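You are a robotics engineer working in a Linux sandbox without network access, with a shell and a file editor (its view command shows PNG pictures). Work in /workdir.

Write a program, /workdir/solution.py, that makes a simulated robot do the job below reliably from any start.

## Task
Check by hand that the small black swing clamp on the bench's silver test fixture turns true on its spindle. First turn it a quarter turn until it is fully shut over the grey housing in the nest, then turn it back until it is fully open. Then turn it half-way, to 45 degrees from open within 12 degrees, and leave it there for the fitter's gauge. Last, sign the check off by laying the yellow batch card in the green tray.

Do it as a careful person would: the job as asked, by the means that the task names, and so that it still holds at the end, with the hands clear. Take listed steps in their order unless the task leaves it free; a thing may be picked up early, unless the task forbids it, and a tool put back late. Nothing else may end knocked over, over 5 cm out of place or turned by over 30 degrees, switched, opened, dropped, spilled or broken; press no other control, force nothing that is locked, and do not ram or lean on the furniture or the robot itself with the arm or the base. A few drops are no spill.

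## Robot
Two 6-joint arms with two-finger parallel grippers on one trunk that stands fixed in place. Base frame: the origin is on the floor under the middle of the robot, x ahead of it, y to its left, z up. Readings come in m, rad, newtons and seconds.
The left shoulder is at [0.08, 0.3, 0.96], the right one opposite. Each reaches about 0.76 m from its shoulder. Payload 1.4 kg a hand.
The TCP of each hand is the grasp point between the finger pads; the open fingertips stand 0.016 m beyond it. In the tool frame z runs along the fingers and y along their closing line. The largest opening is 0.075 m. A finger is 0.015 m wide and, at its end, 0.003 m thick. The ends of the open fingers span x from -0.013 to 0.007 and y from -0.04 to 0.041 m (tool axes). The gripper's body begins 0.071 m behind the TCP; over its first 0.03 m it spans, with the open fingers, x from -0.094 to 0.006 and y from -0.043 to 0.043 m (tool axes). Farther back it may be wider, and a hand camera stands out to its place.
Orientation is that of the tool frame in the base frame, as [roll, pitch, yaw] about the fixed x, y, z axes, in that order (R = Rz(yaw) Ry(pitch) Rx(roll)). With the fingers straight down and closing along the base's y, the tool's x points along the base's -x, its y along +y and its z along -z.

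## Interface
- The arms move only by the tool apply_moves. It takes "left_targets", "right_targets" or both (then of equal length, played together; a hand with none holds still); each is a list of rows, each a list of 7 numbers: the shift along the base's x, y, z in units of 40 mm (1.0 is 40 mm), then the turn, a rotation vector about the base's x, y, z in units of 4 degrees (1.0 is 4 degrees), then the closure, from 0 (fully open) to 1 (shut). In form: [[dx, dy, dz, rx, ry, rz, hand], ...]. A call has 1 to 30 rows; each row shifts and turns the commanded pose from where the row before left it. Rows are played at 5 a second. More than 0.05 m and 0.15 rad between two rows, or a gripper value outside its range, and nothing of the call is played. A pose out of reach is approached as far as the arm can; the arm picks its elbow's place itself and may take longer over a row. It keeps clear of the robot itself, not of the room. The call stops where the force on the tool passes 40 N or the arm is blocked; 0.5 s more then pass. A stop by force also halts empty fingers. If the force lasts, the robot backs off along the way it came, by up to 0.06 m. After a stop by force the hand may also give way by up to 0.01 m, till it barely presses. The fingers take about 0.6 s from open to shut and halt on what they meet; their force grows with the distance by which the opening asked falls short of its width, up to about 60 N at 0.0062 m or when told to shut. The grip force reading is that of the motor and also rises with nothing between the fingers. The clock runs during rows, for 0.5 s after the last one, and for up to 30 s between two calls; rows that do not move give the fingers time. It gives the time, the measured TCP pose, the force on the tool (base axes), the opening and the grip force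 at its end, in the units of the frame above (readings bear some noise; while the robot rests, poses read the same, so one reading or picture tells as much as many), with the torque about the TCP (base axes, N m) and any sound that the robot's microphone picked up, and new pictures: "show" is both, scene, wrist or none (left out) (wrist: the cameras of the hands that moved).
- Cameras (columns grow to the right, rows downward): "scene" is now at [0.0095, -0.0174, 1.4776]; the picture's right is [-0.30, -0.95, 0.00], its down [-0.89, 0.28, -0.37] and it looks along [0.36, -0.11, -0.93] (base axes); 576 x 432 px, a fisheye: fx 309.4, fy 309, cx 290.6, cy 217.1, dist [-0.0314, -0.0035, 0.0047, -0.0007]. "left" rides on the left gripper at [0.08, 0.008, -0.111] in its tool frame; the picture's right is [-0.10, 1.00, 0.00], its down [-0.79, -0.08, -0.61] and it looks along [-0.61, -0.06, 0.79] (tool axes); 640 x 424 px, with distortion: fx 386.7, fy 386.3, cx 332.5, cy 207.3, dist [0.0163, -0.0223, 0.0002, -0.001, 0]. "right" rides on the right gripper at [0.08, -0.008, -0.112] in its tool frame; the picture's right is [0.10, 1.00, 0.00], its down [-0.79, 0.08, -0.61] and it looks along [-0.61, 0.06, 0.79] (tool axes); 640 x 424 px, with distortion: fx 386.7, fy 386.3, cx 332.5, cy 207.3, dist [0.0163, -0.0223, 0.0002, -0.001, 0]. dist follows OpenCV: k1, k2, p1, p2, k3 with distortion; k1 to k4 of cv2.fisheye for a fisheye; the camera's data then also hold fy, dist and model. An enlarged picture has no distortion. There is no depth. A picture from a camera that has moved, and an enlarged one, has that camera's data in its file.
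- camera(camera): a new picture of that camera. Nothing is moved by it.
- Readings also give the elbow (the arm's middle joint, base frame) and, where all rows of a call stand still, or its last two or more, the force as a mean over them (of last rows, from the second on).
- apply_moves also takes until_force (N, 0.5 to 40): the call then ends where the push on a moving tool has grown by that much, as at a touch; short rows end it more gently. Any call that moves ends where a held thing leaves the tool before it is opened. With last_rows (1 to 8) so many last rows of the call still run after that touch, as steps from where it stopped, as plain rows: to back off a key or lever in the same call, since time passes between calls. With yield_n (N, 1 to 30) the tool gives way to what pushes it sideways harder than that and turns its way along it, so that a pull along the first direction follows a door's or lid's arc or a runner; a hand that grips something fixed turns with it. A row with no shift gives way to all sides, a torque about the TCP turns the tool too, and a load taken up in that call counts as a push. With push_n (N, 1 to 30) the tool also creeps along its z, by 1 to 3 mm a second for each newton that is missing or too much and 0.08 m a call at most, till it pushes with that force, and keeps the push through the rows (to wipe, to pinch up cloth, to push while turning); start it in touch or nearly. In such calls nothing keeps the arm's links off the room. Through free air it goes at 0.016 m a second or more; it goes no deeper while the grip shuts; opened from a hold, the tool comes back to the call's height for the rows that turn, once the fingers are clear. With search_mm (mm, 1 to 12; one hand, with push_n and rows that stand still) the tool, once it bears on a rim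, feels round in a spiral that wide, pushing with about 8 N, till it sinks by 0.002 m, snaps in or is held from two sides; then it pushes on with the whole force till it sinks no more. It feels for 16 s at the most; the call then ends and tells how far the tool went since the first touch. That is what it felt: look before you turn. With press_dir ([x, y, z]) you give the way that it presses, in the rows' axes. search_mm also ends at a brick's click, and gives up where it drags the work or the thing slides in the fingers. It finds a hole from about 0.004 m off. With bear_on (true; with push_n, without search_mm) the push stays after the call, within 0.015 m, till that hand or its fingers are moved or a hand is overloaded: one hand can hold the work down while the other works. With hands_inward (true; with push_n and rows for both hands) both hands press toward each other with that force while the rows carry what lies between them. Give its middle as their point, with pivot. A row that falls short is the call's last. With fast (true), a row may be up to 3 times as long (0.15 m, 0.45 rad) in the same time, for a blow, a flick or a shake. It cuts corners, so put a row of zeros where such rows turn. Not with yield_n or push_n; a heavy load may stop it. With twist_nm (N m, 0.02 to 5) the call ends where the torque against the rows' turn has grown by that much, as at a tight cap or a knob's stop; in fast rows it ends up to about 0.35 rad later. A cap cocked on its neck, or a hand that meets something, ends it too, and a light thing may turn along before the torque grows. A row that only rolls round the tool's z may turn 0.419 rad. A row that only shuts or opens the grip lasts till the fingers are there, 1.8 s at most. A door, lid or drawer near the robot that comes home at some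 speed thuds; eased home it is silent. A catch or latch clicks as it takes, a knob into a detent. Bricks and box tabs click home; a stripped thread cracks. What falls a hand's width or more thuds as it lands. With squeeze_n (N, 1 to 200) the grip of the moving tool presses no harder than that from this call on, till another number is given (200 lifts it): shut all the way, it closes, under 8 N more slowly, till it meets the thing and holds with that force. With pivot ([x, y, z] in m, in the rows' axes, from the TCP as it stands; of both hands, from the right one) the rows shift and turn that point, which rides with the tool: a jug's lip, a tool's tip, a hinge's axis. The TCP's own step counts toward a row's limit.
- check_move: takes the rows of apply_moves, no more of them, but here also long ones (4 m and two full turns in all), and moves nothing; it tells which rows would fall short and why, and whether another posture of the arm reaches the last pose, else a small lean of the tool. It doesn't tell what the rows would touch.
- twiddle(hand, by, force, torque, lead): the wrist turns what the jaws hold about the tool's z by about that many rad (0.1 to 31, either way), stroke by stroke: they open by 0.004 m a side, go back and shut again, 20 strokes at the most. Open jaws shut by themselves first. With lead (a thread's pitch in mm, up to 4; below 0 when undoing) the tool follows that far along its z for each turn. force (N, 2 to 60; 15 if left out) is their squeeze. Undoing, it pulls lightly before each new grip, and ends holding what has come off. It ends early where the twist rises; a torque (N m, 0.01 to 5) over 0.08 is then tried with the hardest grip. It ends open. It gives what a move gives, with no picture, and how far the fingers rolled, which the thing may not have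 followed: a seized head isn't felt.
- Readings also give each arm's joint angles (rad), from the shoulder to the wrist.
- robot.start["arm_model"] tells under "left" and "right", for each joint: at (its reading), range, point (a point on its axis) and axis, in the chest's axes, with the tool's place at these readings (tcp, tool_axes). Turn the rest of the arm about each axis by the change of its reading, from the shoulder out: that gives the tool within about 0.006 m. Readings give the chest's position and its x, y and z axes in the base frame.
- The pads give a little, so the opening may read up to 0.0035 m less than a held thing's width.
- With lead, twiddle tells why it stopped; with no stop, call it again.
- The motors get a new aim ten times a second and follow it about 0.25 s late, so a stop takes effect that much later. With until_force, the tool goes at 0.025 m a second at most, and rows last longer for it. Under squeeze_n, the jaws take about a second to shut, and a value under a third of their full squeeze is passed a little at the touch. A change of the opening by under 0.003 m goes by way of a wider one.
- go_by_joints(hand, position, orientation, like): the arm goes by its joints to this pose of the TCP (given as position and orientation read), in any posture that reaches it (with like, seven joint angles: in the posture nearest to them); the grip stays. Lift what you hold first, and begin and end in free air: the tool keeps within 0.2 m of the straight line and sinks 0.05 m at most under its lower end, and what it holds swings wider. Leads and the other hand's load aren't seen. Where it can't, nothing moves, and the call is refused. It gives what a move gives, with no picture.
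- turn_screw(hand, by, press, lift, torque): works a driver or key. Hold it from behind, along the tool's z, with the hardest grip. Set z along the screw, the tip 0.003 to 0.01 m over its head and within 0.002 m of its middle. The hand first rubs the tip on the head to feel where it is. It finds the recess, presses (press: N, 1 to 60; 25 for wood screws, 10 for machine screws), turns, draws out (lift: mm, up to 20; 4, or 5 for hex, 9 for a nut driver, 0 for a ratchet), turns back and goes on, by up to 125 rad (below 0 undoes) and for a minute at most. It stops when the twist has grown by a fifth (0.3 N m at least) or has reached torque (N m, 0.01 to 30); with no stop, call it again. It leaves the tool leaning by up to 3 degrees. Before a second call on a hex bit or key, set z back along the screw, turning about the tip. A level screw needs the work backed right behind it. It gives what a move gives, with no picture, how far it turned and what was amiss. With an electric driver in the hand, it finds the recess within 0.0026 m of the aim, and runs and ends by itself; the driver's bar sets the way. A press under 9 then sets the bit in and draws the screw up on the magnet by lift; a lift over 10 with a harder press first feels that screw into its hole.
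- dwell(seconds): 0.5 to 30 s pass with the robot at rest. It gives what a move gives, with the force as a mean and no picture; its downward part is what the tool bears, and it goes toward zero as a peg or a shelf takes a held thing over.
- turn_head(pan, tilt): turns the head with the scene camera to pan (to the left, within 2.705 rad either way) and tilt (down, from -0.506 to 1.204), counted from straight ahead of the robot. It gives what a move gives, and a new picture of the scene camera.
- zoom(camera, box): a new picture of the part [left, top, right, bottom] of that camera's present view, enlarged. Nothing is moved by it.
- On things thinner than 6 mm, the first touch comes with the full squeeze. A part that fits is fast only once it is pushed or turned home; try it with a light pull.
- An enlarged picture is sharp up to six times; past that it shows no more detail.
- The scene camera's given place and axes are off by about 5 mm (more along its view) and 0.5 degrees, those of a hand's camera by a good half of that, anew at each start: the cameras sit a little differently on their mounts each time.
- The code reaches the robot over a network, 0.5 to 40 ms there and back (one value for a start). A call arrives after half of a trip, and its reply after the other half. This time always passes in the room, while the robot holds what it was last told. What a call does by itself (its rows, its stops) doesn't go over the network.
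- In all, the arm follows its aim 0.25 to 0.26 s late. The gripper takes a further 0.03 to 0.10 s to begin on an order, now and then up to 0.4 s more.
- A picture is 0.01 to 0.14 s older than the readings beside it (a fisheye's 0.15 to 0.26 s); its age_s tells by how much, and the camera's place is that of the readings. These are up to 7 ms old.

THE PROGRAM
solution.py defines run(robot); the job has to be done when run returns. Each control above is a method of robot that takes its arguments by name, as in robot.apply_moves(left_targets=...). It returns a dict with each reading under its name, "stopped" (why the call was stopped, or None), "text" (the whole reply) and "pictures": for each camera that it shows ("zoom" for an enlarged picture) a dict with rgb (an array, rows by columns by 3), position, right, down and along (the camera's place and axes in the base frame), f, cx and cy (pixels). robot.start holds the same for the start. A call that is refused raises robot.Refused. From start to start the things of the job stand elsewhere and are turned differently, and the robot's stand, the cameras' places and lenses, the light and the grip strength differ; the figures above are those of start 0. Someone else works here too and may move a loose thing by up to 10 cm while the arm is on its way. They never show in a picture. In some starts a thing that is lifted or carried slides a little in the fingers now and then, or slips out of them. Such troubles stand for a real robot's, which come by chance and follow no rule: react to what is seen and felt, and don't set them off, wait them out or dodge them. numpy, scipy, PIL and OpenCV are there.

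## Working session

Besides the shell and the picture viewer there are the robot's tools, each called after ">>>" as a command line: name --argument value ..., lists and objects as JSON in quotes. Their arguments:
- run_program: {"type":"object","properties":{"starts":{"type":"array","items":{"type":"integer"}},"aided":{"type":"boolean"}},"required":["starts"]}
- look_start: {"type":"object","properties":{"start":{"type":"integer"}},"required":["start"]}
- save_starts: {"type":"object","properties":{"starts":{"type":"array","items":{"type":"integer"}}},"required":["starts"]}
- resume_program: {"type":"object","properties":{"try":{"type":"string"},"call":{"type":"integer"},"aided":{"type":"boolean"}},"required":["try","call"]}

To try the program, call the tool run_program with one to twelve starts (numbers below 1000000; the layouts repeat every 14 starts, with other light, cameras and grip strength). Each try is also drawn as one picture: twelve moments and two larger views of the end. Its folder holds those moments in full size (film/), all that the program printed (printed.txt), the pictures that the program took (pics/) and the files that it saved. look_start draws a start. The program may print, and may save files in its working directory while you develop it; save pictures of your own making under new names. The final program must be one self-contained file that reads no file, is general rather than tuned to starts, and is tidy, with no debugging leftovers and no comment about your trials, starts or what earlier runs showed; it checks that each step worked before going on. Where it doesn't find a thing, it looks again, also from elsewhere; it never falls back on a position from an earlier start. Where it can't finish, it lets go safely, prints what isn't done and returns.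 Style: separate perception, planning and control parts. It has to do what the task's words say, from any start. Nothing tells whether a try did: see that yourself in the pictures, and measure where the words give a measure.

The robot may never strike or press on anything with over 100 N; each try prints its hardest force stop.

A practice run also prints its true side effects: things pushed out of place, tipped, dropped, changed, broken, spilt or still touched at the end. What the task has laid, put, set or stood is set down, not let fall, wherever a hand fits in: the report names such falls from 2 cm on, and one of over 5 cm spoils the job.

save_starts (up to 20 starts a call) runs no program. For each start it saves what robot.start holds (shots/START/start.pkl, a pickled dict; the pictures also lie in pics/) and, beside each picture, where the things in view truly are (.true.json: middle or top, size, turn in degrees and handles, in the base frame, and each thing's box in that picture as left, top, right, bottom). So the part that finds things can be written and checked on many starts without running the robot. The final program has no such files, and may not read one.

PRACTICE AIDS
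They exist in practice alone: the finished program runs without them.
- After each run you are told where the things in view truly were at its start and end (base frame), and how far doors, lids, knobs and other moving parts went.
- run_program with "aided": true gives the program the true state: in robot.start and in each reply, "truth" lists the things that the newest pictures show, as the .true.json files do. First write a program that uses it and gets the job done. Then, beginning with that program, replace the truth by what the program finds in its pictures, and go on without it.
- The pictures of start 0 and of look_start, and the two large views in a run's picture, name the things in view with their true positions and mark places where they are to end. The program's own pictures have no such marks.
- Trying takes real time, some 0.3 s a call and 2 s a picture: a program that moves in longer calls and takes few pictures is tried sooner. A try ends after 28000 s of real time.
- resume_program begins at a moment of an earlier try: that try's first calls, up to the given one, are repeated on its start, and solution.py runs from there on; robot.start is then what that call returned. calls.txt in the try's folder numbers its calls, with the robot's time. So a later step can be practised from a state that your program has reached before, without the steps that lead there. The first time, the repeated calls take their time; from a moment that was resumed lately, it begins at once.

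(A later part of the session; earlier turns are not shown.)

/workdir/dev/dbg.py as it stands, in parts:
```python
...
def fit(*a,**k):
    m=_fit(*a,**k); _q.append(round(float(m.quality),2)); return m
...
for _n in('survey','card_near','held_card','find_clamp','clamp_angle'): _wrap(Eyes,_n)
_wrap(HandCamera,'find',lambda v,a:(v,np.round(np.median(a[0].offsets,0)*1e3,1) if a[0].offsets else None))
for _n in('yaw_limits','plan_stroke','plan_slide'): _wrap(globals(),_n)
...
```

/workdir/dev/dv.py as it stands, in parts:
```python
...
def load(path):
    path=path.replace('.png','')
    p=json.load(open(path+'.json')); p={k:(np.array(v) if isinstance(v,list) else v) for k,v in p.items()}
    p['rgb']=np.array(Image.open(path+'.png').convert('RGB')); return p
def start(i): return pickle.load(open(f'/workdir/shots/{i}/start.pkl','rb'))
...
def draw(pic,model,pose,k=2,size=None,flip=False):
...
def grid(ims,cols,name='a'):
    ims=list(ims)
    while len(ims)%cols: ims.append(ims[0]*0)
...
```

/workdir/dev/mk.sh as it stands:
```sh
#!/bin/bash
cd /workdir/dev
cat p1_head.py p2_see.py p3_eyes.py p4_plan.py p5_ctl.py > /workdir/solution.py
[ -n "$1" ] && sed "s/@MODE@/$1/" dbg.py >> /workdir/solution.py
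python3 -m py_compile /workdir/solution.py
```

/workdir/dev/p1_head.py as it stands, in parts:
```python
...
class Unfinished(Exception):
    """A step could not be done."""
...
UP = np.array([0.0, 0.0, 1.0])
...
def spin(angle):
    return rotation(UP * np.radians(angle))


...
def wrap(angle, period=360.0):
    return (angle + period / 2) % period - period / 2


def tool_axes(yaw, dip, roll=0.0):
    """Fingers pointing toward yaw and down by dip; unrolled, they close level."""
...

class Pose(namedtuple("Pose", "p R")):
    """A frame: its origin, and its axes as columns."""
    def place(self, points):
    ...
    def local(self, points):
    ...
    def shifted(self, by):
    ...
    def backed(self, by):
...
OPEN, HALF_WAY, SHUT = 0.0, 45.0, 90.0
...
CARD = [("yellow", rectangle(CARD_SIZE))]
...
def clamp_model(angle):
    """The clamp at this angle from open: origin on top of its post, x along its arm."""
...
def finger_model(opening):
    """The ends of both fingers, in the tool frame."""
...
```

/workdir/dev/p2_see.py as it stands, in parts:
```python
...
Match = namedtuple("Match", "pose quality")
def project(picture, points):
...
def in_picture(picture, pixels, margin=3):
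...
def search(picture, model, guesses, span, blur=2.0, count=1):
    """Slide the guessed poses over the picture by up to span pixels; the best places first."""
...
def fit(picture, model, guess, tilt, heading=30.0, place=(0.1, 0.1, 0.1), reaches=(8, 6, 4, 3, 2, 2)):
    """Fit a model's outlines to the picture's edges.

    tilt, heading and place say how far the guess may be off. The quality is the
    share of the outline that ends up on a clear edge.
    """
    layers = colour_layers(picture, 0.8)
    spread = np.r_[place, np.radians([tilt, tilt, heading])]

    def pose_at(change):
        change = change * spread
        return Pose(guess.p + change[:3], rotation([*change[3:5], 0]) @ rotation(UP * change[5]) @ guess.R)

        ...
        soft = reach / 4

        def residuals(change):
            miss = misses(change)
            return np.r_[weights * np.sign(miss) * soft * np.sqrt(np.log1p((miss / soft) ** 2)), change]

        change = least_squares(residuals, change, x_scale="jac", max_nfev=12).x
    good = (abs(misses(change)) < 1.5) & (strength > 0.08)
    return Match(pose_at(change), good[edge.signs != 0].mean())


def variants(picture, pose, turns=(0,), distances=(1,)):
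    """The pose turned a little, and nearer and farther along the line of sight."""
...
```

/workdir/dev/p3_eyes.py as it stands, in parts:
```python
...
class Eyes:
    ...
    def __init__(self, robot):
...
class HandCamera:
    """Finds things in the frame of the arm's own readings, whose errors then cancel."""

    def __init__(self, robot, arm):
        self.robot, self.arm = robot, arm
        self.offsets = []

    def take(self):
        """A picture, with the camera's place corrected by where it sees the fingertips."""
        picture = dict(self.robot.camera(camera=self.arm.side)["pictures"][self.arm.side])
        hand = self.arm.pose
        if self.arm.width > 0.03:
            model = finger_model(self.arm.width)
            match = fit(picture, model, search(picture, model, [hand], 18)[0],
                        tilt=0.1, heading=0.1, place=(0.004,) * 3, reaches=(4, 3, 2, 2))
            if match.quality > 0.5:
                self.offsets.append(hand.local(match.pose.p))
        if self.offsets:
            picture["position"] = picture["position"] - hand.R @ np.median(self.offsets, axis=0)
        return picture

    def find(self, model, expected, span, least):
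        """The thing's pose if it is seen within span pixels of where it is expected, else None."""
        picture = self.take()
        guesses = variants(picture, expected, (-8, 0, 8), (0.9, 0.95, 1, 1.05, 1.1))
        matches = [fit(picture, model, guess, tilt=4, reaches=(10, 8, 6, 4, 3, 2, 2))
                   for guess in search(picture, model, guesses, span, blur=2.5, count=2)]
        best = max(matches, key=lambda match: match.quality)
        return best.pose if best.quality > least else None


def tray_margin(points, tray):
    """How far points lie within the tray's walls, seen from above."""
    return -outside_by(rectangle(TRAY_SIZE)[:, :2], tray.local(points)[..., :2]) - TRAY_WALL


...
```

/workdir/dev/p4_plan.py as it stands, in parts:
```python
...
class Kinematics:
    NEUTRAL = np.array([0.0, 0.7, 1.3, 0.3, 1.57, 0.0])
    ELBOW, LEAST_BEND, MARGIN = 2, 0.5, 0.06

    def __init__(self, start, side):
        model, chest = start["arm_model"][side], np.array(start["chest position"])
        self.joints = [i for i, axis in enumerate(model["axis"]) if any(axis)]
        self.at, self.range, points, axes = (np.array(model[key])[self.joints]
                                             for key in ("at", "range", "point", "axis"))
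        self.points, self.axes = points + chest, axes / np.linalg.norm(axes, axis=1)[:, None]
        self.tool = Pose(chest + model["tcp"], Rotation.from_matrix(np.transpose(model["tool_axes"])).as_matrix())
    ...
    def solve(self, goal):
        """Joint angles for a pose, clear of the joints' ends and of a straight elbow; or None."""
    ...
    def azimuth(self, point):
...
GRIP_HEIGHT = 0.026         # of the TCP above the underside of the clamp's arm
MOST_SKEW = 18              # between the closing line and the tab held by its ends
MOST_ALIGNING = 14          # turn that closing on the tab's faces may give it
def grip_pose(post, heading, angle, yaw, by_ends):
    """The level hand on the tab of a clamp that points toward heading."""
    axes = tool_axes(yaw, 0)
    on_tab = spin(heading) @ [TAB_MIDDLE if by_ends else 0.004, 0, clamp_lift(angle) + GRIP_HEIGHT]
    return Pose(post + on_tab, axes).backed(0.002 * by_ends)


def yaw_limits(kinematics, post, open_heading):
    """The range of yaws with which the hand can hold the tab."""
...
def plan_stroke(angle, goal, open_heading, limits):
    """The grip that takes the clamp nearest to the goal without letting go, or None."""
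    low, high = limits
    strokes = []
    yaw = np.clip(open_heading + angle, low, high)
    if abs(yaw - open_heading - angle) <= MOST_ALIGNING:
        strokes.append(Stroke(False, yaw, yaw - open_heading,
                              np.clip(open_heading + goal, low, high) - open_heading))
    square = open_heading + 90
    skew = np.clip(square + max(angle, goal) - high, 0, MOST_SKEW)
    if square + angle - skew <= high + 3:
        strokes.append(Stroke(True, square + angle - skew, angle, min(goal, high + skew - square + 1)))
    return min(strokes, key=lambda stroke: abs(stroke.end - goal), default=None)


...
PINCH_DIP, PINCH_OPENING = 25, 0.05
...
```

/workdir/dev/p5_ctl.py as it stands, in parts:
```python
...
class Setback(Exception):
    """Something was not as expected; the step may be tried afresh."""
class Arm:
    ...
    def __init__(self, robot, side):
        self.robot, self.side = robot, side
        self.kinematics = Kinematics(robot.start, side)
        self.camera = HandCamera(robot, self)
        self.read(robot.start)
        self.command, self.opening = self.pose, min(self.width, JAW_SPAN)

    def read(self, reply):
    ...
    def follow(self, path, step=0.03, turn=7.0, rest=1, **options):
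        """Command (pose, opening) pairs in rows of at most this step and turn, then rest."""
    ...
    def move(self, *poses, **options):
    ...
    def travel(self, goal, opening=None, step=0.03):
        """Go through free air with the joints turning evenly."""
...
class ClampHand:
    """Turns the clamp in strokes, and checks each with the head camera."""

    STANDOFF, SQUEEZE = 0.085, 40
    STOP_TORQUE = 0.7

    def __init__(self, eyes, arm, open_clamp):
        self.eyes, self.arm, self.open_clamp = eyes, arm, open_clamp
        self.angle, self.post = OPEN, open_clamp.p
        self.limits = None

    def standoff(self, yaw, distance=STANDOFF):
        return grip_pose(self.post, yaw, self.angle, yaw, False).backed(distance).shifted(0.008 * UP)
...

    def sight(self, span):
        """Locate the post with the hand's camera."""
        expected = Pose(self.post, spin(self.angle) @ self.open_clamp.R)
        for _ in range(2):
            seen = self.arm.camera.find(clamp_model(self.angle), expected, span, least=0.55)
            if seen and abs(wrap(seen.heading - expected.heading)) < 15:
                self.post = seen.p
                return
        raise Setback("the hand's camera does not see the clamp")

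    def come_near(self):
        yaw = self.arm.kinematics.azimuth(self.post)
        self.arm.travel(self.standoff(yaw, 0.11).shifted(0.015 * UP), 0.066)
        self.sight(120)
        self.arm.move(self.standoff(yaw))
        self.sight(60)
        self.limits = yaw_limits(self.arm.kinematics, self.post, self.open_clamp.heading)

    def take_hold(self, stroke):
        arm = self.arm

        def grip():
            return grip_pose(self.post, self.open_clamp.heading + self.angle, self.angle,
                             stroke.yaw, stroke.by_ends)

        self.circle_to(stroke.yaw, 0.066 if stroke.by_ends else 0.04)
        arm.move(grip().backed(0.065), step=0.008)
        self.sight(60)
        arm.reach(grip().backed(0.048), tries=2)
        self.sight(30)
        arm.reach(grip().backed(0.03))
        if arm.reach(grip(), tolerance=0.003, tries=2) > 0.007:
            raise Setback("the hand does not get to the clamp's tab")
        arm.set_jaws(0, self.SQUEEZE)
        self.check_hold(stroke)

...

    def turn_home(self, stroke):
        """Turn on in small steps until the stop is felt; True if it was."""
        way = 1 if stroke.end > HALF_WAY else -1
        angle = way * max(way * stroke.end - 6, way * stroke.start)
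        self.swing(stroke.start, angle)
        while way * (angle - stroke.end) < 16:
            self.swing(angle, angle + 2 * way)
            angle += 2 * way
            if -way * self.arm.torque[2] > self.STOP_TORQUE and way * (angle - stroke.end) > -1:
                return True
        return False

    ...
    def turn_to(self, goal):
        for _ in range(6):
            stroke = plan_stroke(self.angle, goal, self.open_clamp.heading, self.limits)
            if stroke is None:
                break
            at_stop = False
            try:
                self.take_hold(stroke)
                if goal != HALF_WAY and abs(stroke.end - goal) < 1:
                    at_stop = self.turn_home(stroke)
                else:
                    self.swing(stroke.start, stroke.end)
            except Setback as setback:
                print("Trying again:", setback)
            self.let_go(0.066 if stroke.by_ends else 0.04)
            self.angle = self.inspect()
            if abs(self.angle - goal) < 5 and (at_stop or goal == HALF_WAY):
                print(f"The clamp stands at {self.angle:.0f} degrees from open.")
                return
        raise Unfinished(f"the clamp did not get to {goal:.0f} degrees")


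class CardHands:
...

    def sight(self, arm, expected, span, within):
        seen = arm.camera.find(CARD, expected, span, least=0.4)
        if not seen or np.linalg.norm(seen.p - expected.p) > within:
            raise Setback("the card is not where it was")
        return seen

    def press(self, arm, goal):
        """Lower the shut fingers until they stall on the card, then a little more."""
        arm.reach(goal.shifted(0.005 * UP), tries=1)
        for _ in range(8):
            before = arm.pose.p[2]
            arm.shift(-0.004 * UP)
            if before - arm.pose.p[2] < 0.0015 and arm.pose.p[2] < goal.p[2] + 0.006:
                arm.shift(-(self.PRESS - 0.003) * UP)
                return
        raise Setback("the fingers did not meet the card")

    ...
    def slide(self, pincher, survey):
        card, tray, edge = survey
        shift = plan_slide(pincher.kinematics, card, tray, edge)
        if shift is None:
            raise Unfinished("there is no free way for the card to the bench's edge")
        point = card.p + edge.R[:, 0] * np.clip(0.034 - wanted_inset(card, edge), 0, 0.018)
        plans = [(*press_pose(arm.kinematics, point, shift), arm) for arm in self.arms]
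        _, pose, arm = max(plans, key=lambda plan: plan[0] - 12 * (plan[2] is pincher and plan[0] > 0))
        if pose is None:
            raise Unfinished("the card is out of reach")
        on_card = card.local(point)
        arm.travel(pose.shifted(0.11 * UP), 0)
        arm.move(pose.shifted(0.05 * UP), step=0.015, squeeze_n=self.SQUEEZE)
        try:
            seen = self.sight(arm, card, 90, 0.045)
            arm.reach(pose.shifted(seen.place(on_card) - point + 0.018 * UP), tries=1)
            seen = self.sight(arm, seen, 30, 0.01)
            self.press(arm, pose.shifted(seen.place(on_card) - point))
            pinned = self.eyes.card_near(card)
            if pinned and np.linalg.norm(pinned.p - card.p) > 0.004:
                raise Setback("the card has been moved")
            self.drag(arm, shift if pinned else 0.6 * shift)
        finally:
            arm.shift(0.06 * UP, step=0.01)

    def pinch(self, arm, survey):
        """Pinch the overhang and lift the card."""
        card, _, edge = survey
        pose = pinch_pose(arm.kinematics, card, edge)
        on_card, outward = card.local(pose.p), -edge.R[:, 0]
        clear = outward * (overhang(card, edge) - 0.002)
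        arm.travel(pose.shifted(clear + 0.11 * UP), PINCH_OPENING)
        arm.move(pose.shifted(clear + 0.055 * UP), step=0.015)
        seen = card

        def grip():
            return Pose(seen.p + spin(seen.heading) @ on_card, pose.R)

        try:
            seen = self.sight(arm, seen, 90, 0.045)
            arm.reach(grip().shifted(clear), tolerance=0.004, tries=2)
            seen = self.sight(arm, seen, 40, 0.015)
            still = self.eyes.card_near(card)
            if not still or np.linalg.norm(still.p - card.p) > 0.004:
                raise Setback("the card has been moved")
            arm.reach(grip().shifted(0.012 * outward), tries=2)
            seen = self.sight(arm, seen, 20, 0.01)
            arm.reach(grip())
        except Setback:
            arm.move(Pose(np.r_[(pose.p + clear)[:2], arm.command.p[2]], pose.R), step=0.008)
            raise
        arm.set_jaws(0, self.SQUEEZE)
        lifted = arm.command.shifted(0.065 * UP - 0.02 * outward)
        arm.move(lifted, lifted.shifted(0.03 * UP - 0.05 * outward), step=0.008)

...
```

View /workdir/pics/a.png

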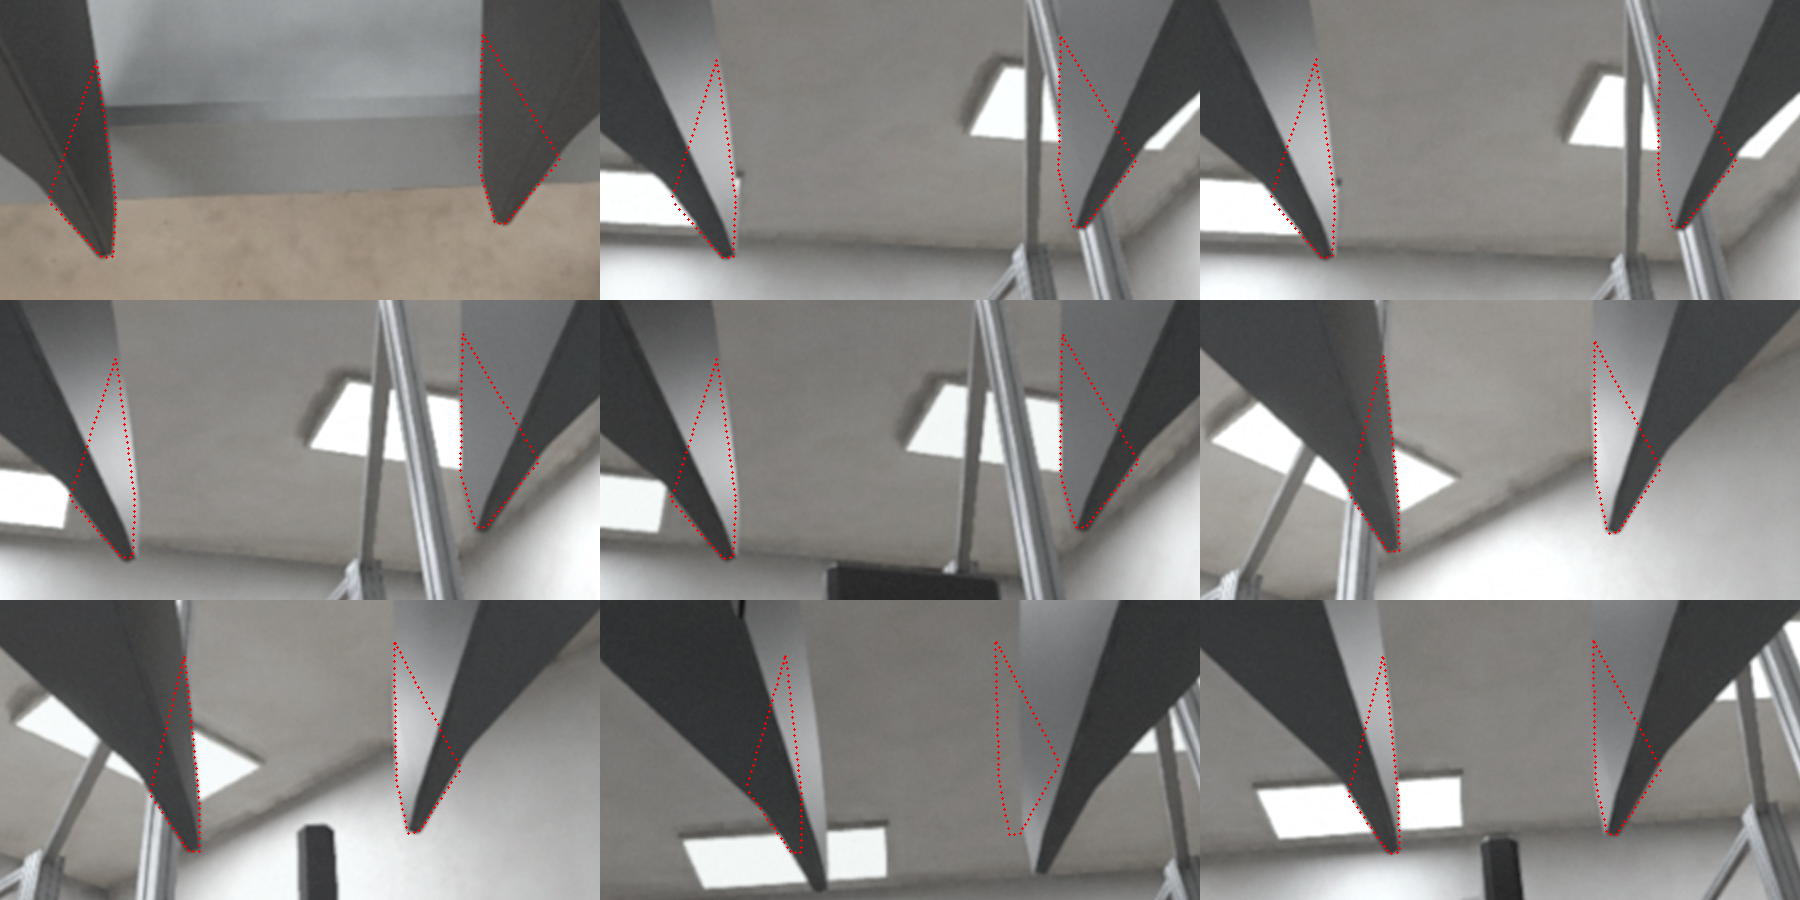

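```bash
cd /workdir/dev; cat > t10.py <<'E'
from dv import *
s=start(3); K=Kinematics(s,'left'); print(K.range.round(2), K.shoulder)
def lim(post,dip,bend=.5,h=.026,back=0.002):
    K.LEAST_BEND=bend; out=[]
    for way in(-1,1):
        yaw=round(K.azimuth(post)); last=None
        while True:
            p=Pose(post+spin(-45)@[.008 if way>0 else .004,0,.006+h],tool_axes(yaw+way,dip)).backed(back*(way>0))
            a=K.solve(p)
            if a is None: break
            yaw+=way; last=a
        out+=[yaw,None if last is None else last.round(2).tolist()]
    return out
for yp in(.142,.195,.295):
  post=np.array([.738,yp,1.062])
  for dip,bend in((0,.5),(-4,.5),(-8,.5),(-12,.5),(0,.35),(-4,.35),(-8,.35)):
    print(yp,dip,bend,lim(post,dip,bend))
E
python3 t10.py
```

```text
[[-2.58  3.02]
 [-1.54  2.06]
 [ 0.03  3.05]
 [-1.54  1.54]
 [ 0.03  3.11]
 [-2.06  2.06]] [0.0598 0.3    0.919 ]
0.142 0 0.5 [-49, [0.06, 1.07, 0.53, -0.03, 0.78, 0.0], 21, [0.4, 1.07, 0.54, -0.04, 2.34, -0.0]]
0.142 -4 0.5 [-53, [0.04, 1.12, 0.51, -0.17, 0.69, 0.08], 25, [0.42, 1.11, 0.53, -0.18, 2.42, -0.08]]
0.142 -8 0.5 [-55, [0.04, 1.15, 0.54, -0.35, 0.66, 0.18], 28, [0.43, 1.17, 0.51, -0.33, 2.48, -0.18]]
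0.142 -12 0.5 [-57, [0.03, 1.21, 0.5, -0.5, 0.64, 0.29], 29, [0.44, 1.2, 0.53, -0.51, 2.48, -0.28]]
0.142 0 0.35 [-51, [0.05, 1.14, 0.39, 0.04, 0.74, 0.0], 23, [0.41, 1.13, 0.42, 0.02, 2.38, -0.0]]
0.142 -4 0.35 [-54, [0.04, 1.16, 0.45, -0.14, 0.67, 0.09], 27, [0.43, 1.19, 0.38, -0.11, 2.46, -0.09]]
0.142 -8 0.35 [-57, [0.03, 1.23, 0.39, -0.29, 0.62, 0.2], 29, [0.43, 1.2, 0.44, -0.31, 2.5, -0.19]]
0.195 0 0.5 [-49, [-0.03, 1.06, 0.55, -0.04, 0.69, 0.0], 30, [0.35, 1.06, 0.55, -0.04, 2.44, -0.0]]
0.195 -4 0.5 [-53, [-0.05, 1.12, 0.52, -0.19, 0.6, 0.1], 34, [0.36, 1.12, 0.52, -0.19, 2.52, -0.1]]
0.195 -8 0.5 [-55, [-0.05, 1.16, 0.53, -0.38, 0.57, 0.22], 36, [0.37, 1.16, 0.53, -0.38, 2.56, -0.21]]
0.195 -12 0.5 [-56, [-0.06, 1.2, 0.54, -0.56, 0.57, 0.34], 37, [0.38, 1.2, 0.54, -0.56, 2.56, -0.33]]
0.195 0 0.35 [-51, [-0.04, 1.13, 0.41, 0.03, 0.64, 0.0], 32, [0.35, 1.13, 0.41, 0.03, 2.48, -0.0]]
0.195 -4 0.35 [-54, [-0.05, 1.16, 0.45, -0.16, 0.58, 0.11], 35, [0.37, 1.16, 0.45, -0.16, 2.54, -0.1]]
0.195 -8 0.35 [-57, [-0.06, 1.25, 0.35, -0.31, 0.53, 0.24], 38, [0.38, 1.25, 0.36, -0.31, 2.59, -0.23]]
0.295 0 0.5 [-44, [-0.19, 1.06, 0.56, -0.05, 0.61, 0.0], 42, [0.22, 1.06, 0.55, -0.04, 2.52, -0.0]]
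0.295 -4 0.5 [-48, [-0.2, 1.12, 0.52, -0.21, 0.53, 0.12], 46, [0.23, 1.13, 0.51, -0.2, 2.6, -0.12]]
0.295 -8 0.5 [-50, [-0.21, 1.17, 0.52, -0.41, 0.5, 0.26], 48, [0.24, 1.18, 0.51, -0.4, 2.63, -0.25]]
0.295 -12 0.5 [-51, [-0.22, 1.22, 0.51, -0.6, 0.51, 0.39], 48, [0.24, 1.19, 0.57, -0.61, 2.61, -0.37]]
0.295 0 0.35 [-46, [-0.2, 1.13, 0.42, 0.02, 0.57, 0.0], 44, [0.22, 1.14, 0.4, 0.03, 2.56, -0.0]]
0.295 -4 0.35 [-49, [-0.21, 1.16, 0.45, -0.18, 0.51, 0.12], 47, [0.23, 1.17, 0.43, -0.17, 2.62, -0.12]]
0.295 -8 0.35 [-51, [-0.21, 1.21, 0.44, -0.38, 0.49, 0.27], 49, [0.24, 1.22, 0.42, -0.37, 2.65, -0.27]]
```

```bash
cd /workdir/dev; python3 - <<'E'
import re
def sub(f,a,b):
    s=open(f).read(); assert s.count(a)==1,(f,a,s.count(a)); open(f,'w').write(s.replace(a,b))
s=open('p3_eyes.py').read()
a=s.index('    def __init__(self, robot, arm):'); b=s.index('    def find(self, model, expected')
s=s[:a]+'''    def __init__(self, robot, arm):
        self.robot, self.arm = robot, arm
        self.offset, self.quality = np.zeros(3), 0.4
        self.calibrate(robot.start["pictures"][arm.side])

    def calibrate(self, picture):
        """Learn how the camera sits on its mount from the clearest view of the open fingertips."""
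        if self.arm.width > 0.03:
            model, hand = finger_model(self.arm.width), self.arm.pose
            match = fit(picture, model, search(picture, model, [hand], 24)[0],
                        tilt=0.1, heading=0.1, place=(0.004,) * 3, reaches=(4, 3, 2, 2))
            if match.quality > self.quality:
                self.offset, self.quality = hand.local(match.pose.p), match.quality

    def take(self):
        picture = self.robot.camera(camera=self.arm.side)["pictures"][self.arm.side]
        self.calibrate(picture)
        return dict(picture, position=picture["position"] - self.arm.pose.R @ self.offset)

'''+s[b:]
open('p3_eyes.py','w').write(s)
sub('p5_ctl.py','''        self.camera = HandCamera(robot, self)
        self.read(robot.start)
''','''        self.read(robot.start)
        self.camera = HandCamera(robot, self)
''')
sub('p4_plan.py','axes = tool_axes(yaw, 0)\n    on_tab','axes = tool_axes(yaw, GRIP_DIP)\n    on_tab')
sub('p4_plan.py','MOST_SKEW = 18 ','GRIP_DIP = -4               # makes up for the sag of the stretched arm\nMOST_SKEW = 18 ')
sub('p4_plan.py','2, 0.5, 0.06','2, 0.45, 0.06')
sub('p4_plan.py','''    return min(strokes, key''','''    strokes = [stroke for stroke in strokes if abs(stroke.end - goal) < max(abs(angle - goal) - 1, 1)]
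    return min(strokes, key''')
sub('p5_ctl.py','STOP_TORQUE = 0.7','STOP_TORQUE = {SHUT: 0.7, OPEN: 0.45}')
sub('p5_ctl.py','''    def turn_home(self, stroke):
        """Turn on in small steps until the stop is felt; True if it was."""
        way = 1 if stroke.end > HALF_WAY else -1
''','''    def turn_home(self, stroke, stop):
        """Turn on in small steps until the stop is felt; True if it was."""
        way = 1 if stop == SHUT else -1
''')
sub('p5_ctl.py','> self.STOP_TORQUE and','> self.STOP_TORQUE[stop] and')
sub('p5_ctl.py','self.turn_home(stroke)','self.turn_home(stroke, goal)')
sub('dbg.py',"np.round(np.median(a[0].offsets,0)*1e3,1) if a[0].offsets else None","np.round(a[0].offset*1e3,1),a[0].quality")
E
./mk.sh clamp
```

```text
(no output)
```

>>> run_program --starts '[3]' --aided true

```text
start 3: the program ran to its end; ended at 28 s after 19 calls; force stops 0; side effects: none; picture: runs/012_start3/film.png
truly, at the start (base frame, m): test fixture clamp middle [0.738, 0.137, 1.064], turned to 0.0 degrees (shut 90.0, open 0.0); batch card middle [0.418, -0.078, 0.88], turned -68.0 degrees; green pass tray middle [0.478, -0.313, 0.902], turned 100.0 degrees; terminal block middle [0.65, 0.201, 0.893], turned -87.0 degrees; terminal block middle [0.645, 0.111, 0.893], turned -114.0 degrees; top drawer middle [0.552, -0.555, 0.676], slid to 0.0 (shut 0.0, open 0.42); terminal block middle [0.669, -0.31, 0.905], turned -87.0 degrees; switch housing middle [0.682, -0.331, 0.896], turned -87.0 degrees; switch housing middle [0.648, 0.45, 0.892], turned -87.0 degrees; switch housing middle [0.682, -0.187, 0.896], turned -90.0 degrees; terminal block middle [0.67, -0.165, 0.905], turned -90.0 degrees
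truly, at the end (base frame, m): test fixture clamp middle [0.738, 0.137, 1.064], turned to 0.0 degrees (shut 90.0, open 0.0); batch card middle [0.418, -0.078, 0.88], turned -68.0 degrees; green pass tray middle [0.478, -0.313, 0.902], turned 100.0 degrees; test fixture clamp spindle middle [0.738, 0.152, 1.044], slid to 0.0 (shut 0.0, open 0.008); terminal block middle [0.792, 0.182, 1.04], turned -90.0 degrees; test fixture clamp pad middle [0.738, 0.108, 1.051], slid to -0.0 (shut 0.0, open 0.003); test fixture tilting table middle [0.793, 0.163, 1.01], turned to 0.0 degrees (shut 0.0, open 65.0); switch housing middle [0.804, 0.16, 1.031], turned -90.0 degrees; terminal block middle [0.65, 0.201, 0.893], turned -87.0 degrees; terminal block middle [0.645, 0.111, 0.893], turned -114.0 degrees; air valve middle [1.015, 0.068, 0.953], turned to 90.0 degrees (shut 0.0, open 90.0); press ram middle [0.784, 0.573, 1.074], slid to -0.0 (shut -0.001, open 0.052); terminal block middle [0.67, -0.165, 0.905], turned -90.0 degrees; white block tray middle [1.025, 0.455, 0.89], turned -90.0 degrees; press lever middle [0.779, 0.618, 1.196], turned to -0.0 degrees (shut 0.0, open 70.0); switch housing middle [0.682, -0.187, 0.896], turned -90.0 degrees
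truly, parts that move: test fixture clamp turns from 90 (shut) to 0 (open) degrees: 0 at the start, 0 to 0 on the way, 0 at the end; top drawer slides from 0 (shut) to 420 (open) mm: 0 at the start, 0 to 0 on the way, 0 at the end; press ram slides from -1 (shut) to 52 (open) mm: -0 at the start, -0 to -0 on the way, -0 at the end; press lever turns from 0 (shut) to 70 (open) degrees: -0 at the start, -0 to -0 on the way, -0 at the end; test fixture clamp spindle slides from 0 (shut) to 8 (open) mm: 0 at the start, 0 to 0 on the way, 0 at the end; test fixture tilting table turns from 0 (shut) to 65 (open) degrees: 0 at the start, 0 to 0 on the way, 0 at the end; test fixture clamp pad slides from 0 (shut) to 3 (open) mm: -0 at the start, -0 to -0 on the way, -0 at the end; air valve turns from 0 (shut) to 90 (open) degrees: 90 at the start, 90 to 90 on the way, 90 at the end
M 2 l rest [0.301, 0.244, 1.004] yaw-73 e [-1, 0, -4] F [-3, 1, -4] Tz 0.03 w 0.075    card [0.418, -0.078, 0.88] -68.0 0
M 7 l travel<rest [0.234, 0.504, 1.045] yaw50 e [1, -2, -4] F [2, 0, -2] Tz 0.01 w 0.075    card [0.418, -0.078, 0.88] -68.0 0
M 9 r rest [0.292, -0.378, 1.005] yaw-151 e [-1, 0, -4] F [0, 1, -2] Tz -0.04 w 0.075    card [0.418, -0.078, 0.88] -68.0 0
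M 12 r travel<rest [0.232, -0.506, 1.046] yaw-51 e [-1, 1, -3] F [0, -1, 0] Tz 0.08 w 0.075    card [0.418, -0.078, 0.88] -68.0 0
V survey [(0.423 -0.089 0.880 h111.7 t0.2) (0.483 -0.322 0.881 h100.1 t0.2) (0.325 -0.087 0.880 h-0.8 t0.0)] q [1.0, 1.0, 1.0, 0.98] cpu0.5
V find_clamp (0.756 0.144 1.037 h-90.0 t0.1) q [0.84] cpu0.6
M 22 l travel<come_near [0.538, 0.445, 1.038] yaw17 e [-114, 278, -51] F [-4, 0, -1] Tz -0.03 w 0.066    card [0.418, -0.078, 0.88] -68.0 0
M 26 l travel<come_near [0.652, 0.168, 1.096] yaw-13 e [0, 1, 7] F [-1, 1, 2] Tz 0.03 w 0.066    ang 0.0
V find [(0.795 0.186 1.041 h-90.3 t0.9) [-0.9, -1.2, 4.1] 0.674] q [0.23, 0.81, 0.94] cpu0.3
M 27 l come_near [0.714, 0.203, 1.087] yaw-13 e [-2, 0, 8] F [-8, 0, 0] Tz 0.04 w 0.066    ang 0.0
V find [None [-0.9, -1.2, 4.1] 0.674] q [0.22, 0.49, 0.31] cpu0.4
V find [None [-0.9, -1.2, 4.1] 0.674] q [0.24, 0.49, 0.28] cpu0.4
Stopped, as the hand's camera does not see the clamp. Not done: shut the clamp, open the clamp, set the clamp half-way, lay the card in the tray.
```

```bash
cd /workdir/dev; cat > t9.py <<'E'
from dv import *
import os
d='/workdir/runs/012_start3/pics/'; print(sorted(os.listdir(d)))
p=load(d+'019_left')
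m=clamp_model(0)
grid([draw(p,m,Pose(np.array([.795,.186,1.041]),spin(-90.3)),1,None,True),draw(load(d+'021_left'),m,Pose(np.array([.743,.145,1.067]),spin(-90.3)),1,None,True)],2)
E
python3 t9.py
```

```text
['000_left.json', '000_left.png', '000_right.json', '000_right.png', '000_scene.json', '000_scene.png', '007_scene.json', '007_scene.png', '009_scene.json', '009_scene.png', '010_zoom.json', '010_zoom.png', '011_scene.json', '011_scene.png', '013_scene.json', '013_scene.png', '014_zoom.json', '014_zoom.png', '015_zoom.json', '015_zoom.png', '019_left.json', '019_left.png', '021_left.json', '021_left.png', '022_left.json', '022_left.png']
```

View /workdir/pics/a.png

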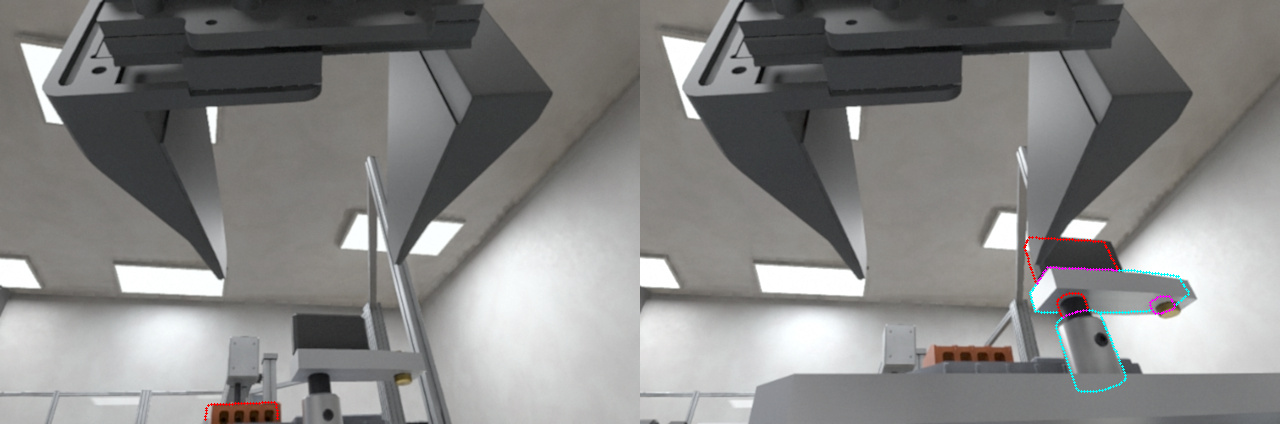

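```bash
cd /workdir/dev; cat > ed.py <<'E'
def sub(f,a,b):
    f='/workdir/dev/'+f
    s=open(f).read(); assert s.count(a)==1,(f,a,s.count(a)); open(f,'w').write(s.replace(a,b))
def between(f,a,b,new):
    f='/workdir/dev/'+f
    s=open(f).read(); assert s.count(a)==1,(f,a,s.count(a)); i=s.index(a); j=s.index(b,i) if b else len(s); open(f,'w').write(s[:i]+new+s[j:])
E
python3 - <<'E'
from ed import *
sub('p2_see.py','''    return Match(pose_at(change), good[edge.signs != 0].mean())''','''    pose = pose_at(change)
    in_view = in_picture(picture, project(picture, pose.place(np.vstack([part for _, part in model])))).mean()
    return Match(pose, good[edge.signs != 0].mean() * min(2 * in_view, 1))''')
sub('p2_see.py','share of the outline that ends up on a clear edge.','share of the outline that ends up on a clear edge, less if little is in view.')
between('p3_eyes.py','    def find(self, model, expected','def tray_margin','''    def find(self, model, expected, within, least):
        """The thing's pose if it is seen within this distance of where it is expected, else None."""
        picture = self.take()
        span = min(int(picture["f"] * within / np.linalg.norm(expected.p - picture["position"])), 140)
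        guesses = variants(picture, expected, (-8, 0, 8), (0.9, 0.95, 1, 1.05, 1.1))
        matches = [fit(picture, model, guess, tilt=4, reaches=(10, 8, 6, 4, 3, 2, 2))
                   for guess in search(picture, model, guesses, span, blur=2.5, count=2)]
        likely = [match for match in matches if match.quality > least and match.pose.tilt < 12
                  and np.linalg.norm(match.pose.p - expected.p) < within
                  and abs(wrap(match.pose.heading - expected.heading)) < 15]
        return max(likely, key=lambda match: match.quality).pose if likely else None


''')
between('p5_ctl.py','    def sight(self, span):','    def take_hold','''    def sight(self, within):
        """Locate the post with the hand's camera."""
        expected = Pose(self.post, spin(self.angle) @ self.open_clamp.R)
        for _ in range(2):
            seen = self.arm.camera.find(clamp_model(self.angle), expected, within, least=0.55)
            if seen:
                self.post = seen.p
                return
        raise Setback("the hand's camera does not see the clamp")

    def come_near(self):
        for aside, above in ((0, 0.015), (-15, 0.0), (15, 0.01)):
            yaw = self.arm.kinematics.azimuth(self.post) + aside
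            try:
                self.arm.travel(self.standoff(yaw, 0.11).shifted(above * UP), 0.066)
                self.sight(0.06)
                self.arm.move(self.standoff(yaw))
                self.sight(0.025)
            except Setback as setback:
                print("Trying again:", setback)
            else:
                self.limits = yaw_limits(self.arm.kinematics, self.post, self.open_clamp.heading)
                return
        raise Unfinished("the hand does not find its way to the clamp")

''')
sub('p5_ctl.py','self.sight(60)\n        arm.reach','self.sight(0.03)\n        arm.reach')
sub('p5_ctl.py','self.sight(30)','self.sight(0.012)')
between('p5_ctl.py','    def sight(self, arm, expected, span, within):','    def press','''    def sight(self, arm, expected, within):
        seen = arm.camera.find(CARD, expected, within, least=0.4)
        if not seen:
            raise Setback("the card is not where it was")
        return seen

''')
sub('p5_ctl.py','self.sight(arm, card, 90, 0.045)','self.sight(arm, card, 0.045)')
sub('p5_ctl.py','self.sight(arm, seen, 30, 0.01)','self.sight(arm, seen, 0.012)')
sub('p5_ctl.py','self.sight(arm, seen, 90, 0.045)','self.sight(arm, seen, 0.045)')
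sub('p5_ctl.py','self.sight(arm, seen, 40, 0.015)','self.sight(arm, seen, 0.015)')
sub('p5_ctl.py','self.sight(arm, seen, 20, 0.01)','self.sight(arm, seen, 0.01)')
sub('p5_ctl.py','''        arm.travel(pose.shifted(0.11 * UP), 0)
        arm.move(pose.shifted(0.05 * UP), step=0.015, squeeze_n=self.SQUEEZE)
''','''        arm.travel(pose.shifted(0.11 * UP), PINCH_OPENING)
        arm.camera.take()
        arm.follow([(pose.shifted(0.05 * UP), 0)], step=0.015, rest=4, squeeze_n=self.SQUEEZE)
''')
E
./mk.sh clamp
```

```text
(no output)
```

>>> run_program --starts '[3]' --aided true

```text
start 3: the program ran to its end; ended at 164 s after 94 calls; force stops 0; side effects: none; picture: runs/013_start3/film.png
truly, at the start (base frame, m): test fixture clamp middle [0.738, 0.137, 1.064], turned to 0.0 degrees (shut 90.0, open 0.0); batch card middle [0.418, -0.078, 0.88], turned -68.0 degrees; green pass tray middle [0.478, -0.313, 0.902], turned 100.0 degrees; terminal block middle [0.65, 0.201, 0.893], turned -87.0 degrees; terminal block middle [0.645, 0.111, 0.893], turned -114.0 degrees; top drawer middle [0.552, -0.555, 0.676], slid to 0.0 (shut 0.0, open 0.42); terminal block middle [0.669, -0.31, 0.905], turned -87.0 degrees; switch housing middle [0.682, -0.331, 0.896], turned -87.0 degrees; switch housing middle [0.648, 0.45, 0.892], turned -87.0 degrees; switch housing middle [0.682, -0.187, 0.896], turned -90.0 degrees; terminal block middle [0.67, -0.165, 0.905], turned -90.0 degrees
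truly, at the end (base frame, m): test fixture clamp middle [0.749, 0.142, 1.06], turned to 46.3 degrees (shut 90.0, open 0.0); batch card middle [0.418, -0.078, 0.88], turned -68.0 degrees; green pass tray middle [0.478, -0.313, 0.902], turned 100.0 degrees; test fixture clamp spindle middle [0.738, 0.152, 1.04], slid to 0.0041 (shut 0.0, open 0.008); terminal block middle [0.792, 0.182, 1.04], turned -90.0 degrees; test fixture clamp pad middle [0.77, 0.122, 1.047], slid to -0.0 (shut 0.0, open 0.003); test fixture tilting table middle [0.793, 0.163, 1.01], turned to 0.0 degrees (shut 0.0, open 65.0); switch housing middle [0.804, 0.16, 1.031], turned -90.0 degrees; terminal block middle [0.65, 0.201, 0.893], turned -87.0 degrees; terminal block middle [0.645, 0.111, 0.893], turned -114.0 degrees; switch housing middle [0.648, 0.45, 0.892], turned -87.0 degrees; press ram middle [0.784, 0.573, 1.074], slid to -0.0 (shut -0.001, open 0.052); air valve middle [1.015, 0.068, 0.953], turned to 90.0 degrees (shut 0.0, open 90.0); press lever middle [0.779, 0.618, 1.196], turned to -0.0 degrees (shut 0.0, open 70.0); terminal block middle [0.67, -0.165, 0.905], turned -90.0 degrees
truly, parts that move: test fixture clamp turns from 90 (shut) to 0 (open) degrees: 0 at the start, 0 to 90 on the way, 46.3 at the end; top drawer slides from 0 (shut) to 420 (open) mm: 0 at the start, 0 to 0 on the way, 0 at the end; press ram slides from -1 (shut) to 52 (open) mm: -0 at the start, -0 to -0 on the way, -0 at the end; press lever turns from 0 (shut) to 70 (open) degrees: -0 at the start, -0 to -0 on the way, -0 at the end; test fixture clamp spindle slides from 0 (shut) to 8 (open) mm: 0 at the start, 0 to 8 on the way, 4.1 at the end; test fixture tilting table turns from 0 (shut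) to 65 (open) degrees: 0 at the start, 0 to 0 on the way, 0 at the end; test fixture clamp pad slides from 0 (shut) to 3 (open) mm: -0 at the start, -0 to 1.2 on the way, -0 at the end; air valve turns from 0 (shut) to 90 (open) degrees: 90 at the start, 90 to 90 on the way, 90 at the end
ng<turn_home [0.731, 0.142, 1.097] yaw-4 e [0, -1, 10] F [0, -1, 0] Tz 0.15 w 0.0396    ang 6.7
M 124 l swing<turn_home [0.731, 0.142, 1.098] yaw-6 e [0, -1, 11] F [5, -2, 2] Tz 0.13 w 0.0396    ang 4.8
M 126 l swing<turn_home [0.731, 0.142, 1.098] yaw-8 e [1, -1, 11] F [4, -2, 2] Tz 0.13 w 0.0396    ang 2.7
M 127 l swing<turn_home [0.731, 0.142, 1.098] yaw-10 e [1, -1, 11] F [4, -3, 2] Tz 0.08 w 0.0396    ang 0.6
M 128 l swing<turn_home [0.731, 0.142, 1.098] yaw-11 e [1, -1, 11] F [5, -3, 1] Tz 0.52 w 0.0394    ang -0.0
M 130 l set_jaws<let_go [0.73, 0.141, 1.098] yaw-11 e [1, -2, 11] F [0, 0, 0] Tz 0.01 w 0.0664    ang 0.0
M 133 l let_go<turn_to [0.646, 0.161, 1.094] yaw-12 e [2, -1, -7] F [6, -3, -1] Tz 0.03 w 0.0664    ang -0.0
M 136 l circle_to<inspect [0.666, 0.224, 1.099] yaw-50 e [-2, -1, 6] F [-6, -1, -1] Tz 0.02 w 0.0664    ang -0.0
V clamp_angle -0.058 q [0.17, 0.14, 0.23, 0.82] cpu0.8
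The clamp stands at -0 degrees from open.
V plan_stroke [True -18.129 -0.058 45.000] q [] cpu0.0
M 138 l circle_to<take_hold [0.654, 0.179, 1.09] yaw-18 e [2, 2, -7] F [6, -1, 1] Tz 0.0 w 0.0664    ang -0.0
M 140 l take_hold<turn_to [0.662, 0.168, 1.092] yaw-18 e [-4, 3, 1] F [-6, 2, 0] Tz -0.05 w 0.0664    ang -0.0
V find [(0.739 0.147 1.068 h-92.7 t3.8) [-0.9, -1.2, 4.1] 0.674] q [0.3, 0.78, 0.37] cpu0.4
M 142 l reach<take_hold [0.692, 0.153, 1.104] yaw-18 e [-3, 2, 5] F [-10, 3, -2] Tz -0.01 w 0.0664    ang -0.0
M 143 l reach<take_hold [0.692, 0.154, 1.102] yaw-18 e [-3, 2, 6] F [-5, 1, -1] Tz -0.01 w 0.0664    ang -0.0
V find [(0.737 0.147 1.065 h-90.8 t2.6) [-0.9, -1.2, 4.1] 0.674] q [0.45, 0.72, 0.46] cpu0.4
M 144 l reach<take_hold [0.706, 0.15, 1.098] yaw-18 e [-3, 2, 6] F [-6, 2, -2] Tz 0.0 w 0.0664    ang -0.0
M 146 l reach<take_hold [0.735, 0.141, 1.103] yaw-18 e [-3, 3, 7] F [-7, 1, -1] Tz -0.04 w 0.0664    ang -0.0
M 148 l set_jaws<take_hold [0.734, 0.138, 1.103] yaw-19 e [-3, 1, 7] F [-6, 2, 1] Tz -0.06 w 0.0385    ang 0.1
M 153 l swing<turn_to [0.738, 0.145, 1.121] yaw28 e [-6, 4, 30] F [-12, 4, 0] Tz 0.02 w 0.0385    ang 46.6
M 156 l set_jaws<let_go [0.742, 0.143, 1.091] yaw27 e [-2, 2, -1] F [4, -2, 0] Tz -0.03 w 0.0656    ang 46.3
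M 159 l let_go<turn_to [0.668, 0.101, 1.098] yaw27 e [4, 0, -8] F [6, -3, 1] Tz -0.04 w 0.0656    ang 46.3
M 164 l circle_to<inspect [0.674, 0.221, 1.109] yaw-50 e [-2, -1, 7] F [-1, 0, -1] Tz -0.01 w 0.0656    ang 46.3
V clamp_angle 46.407 q [0.84, 0.34, 0.26, 0.8] cpu0.9
The clamp stands at 46 degrees from open.
Done.
```

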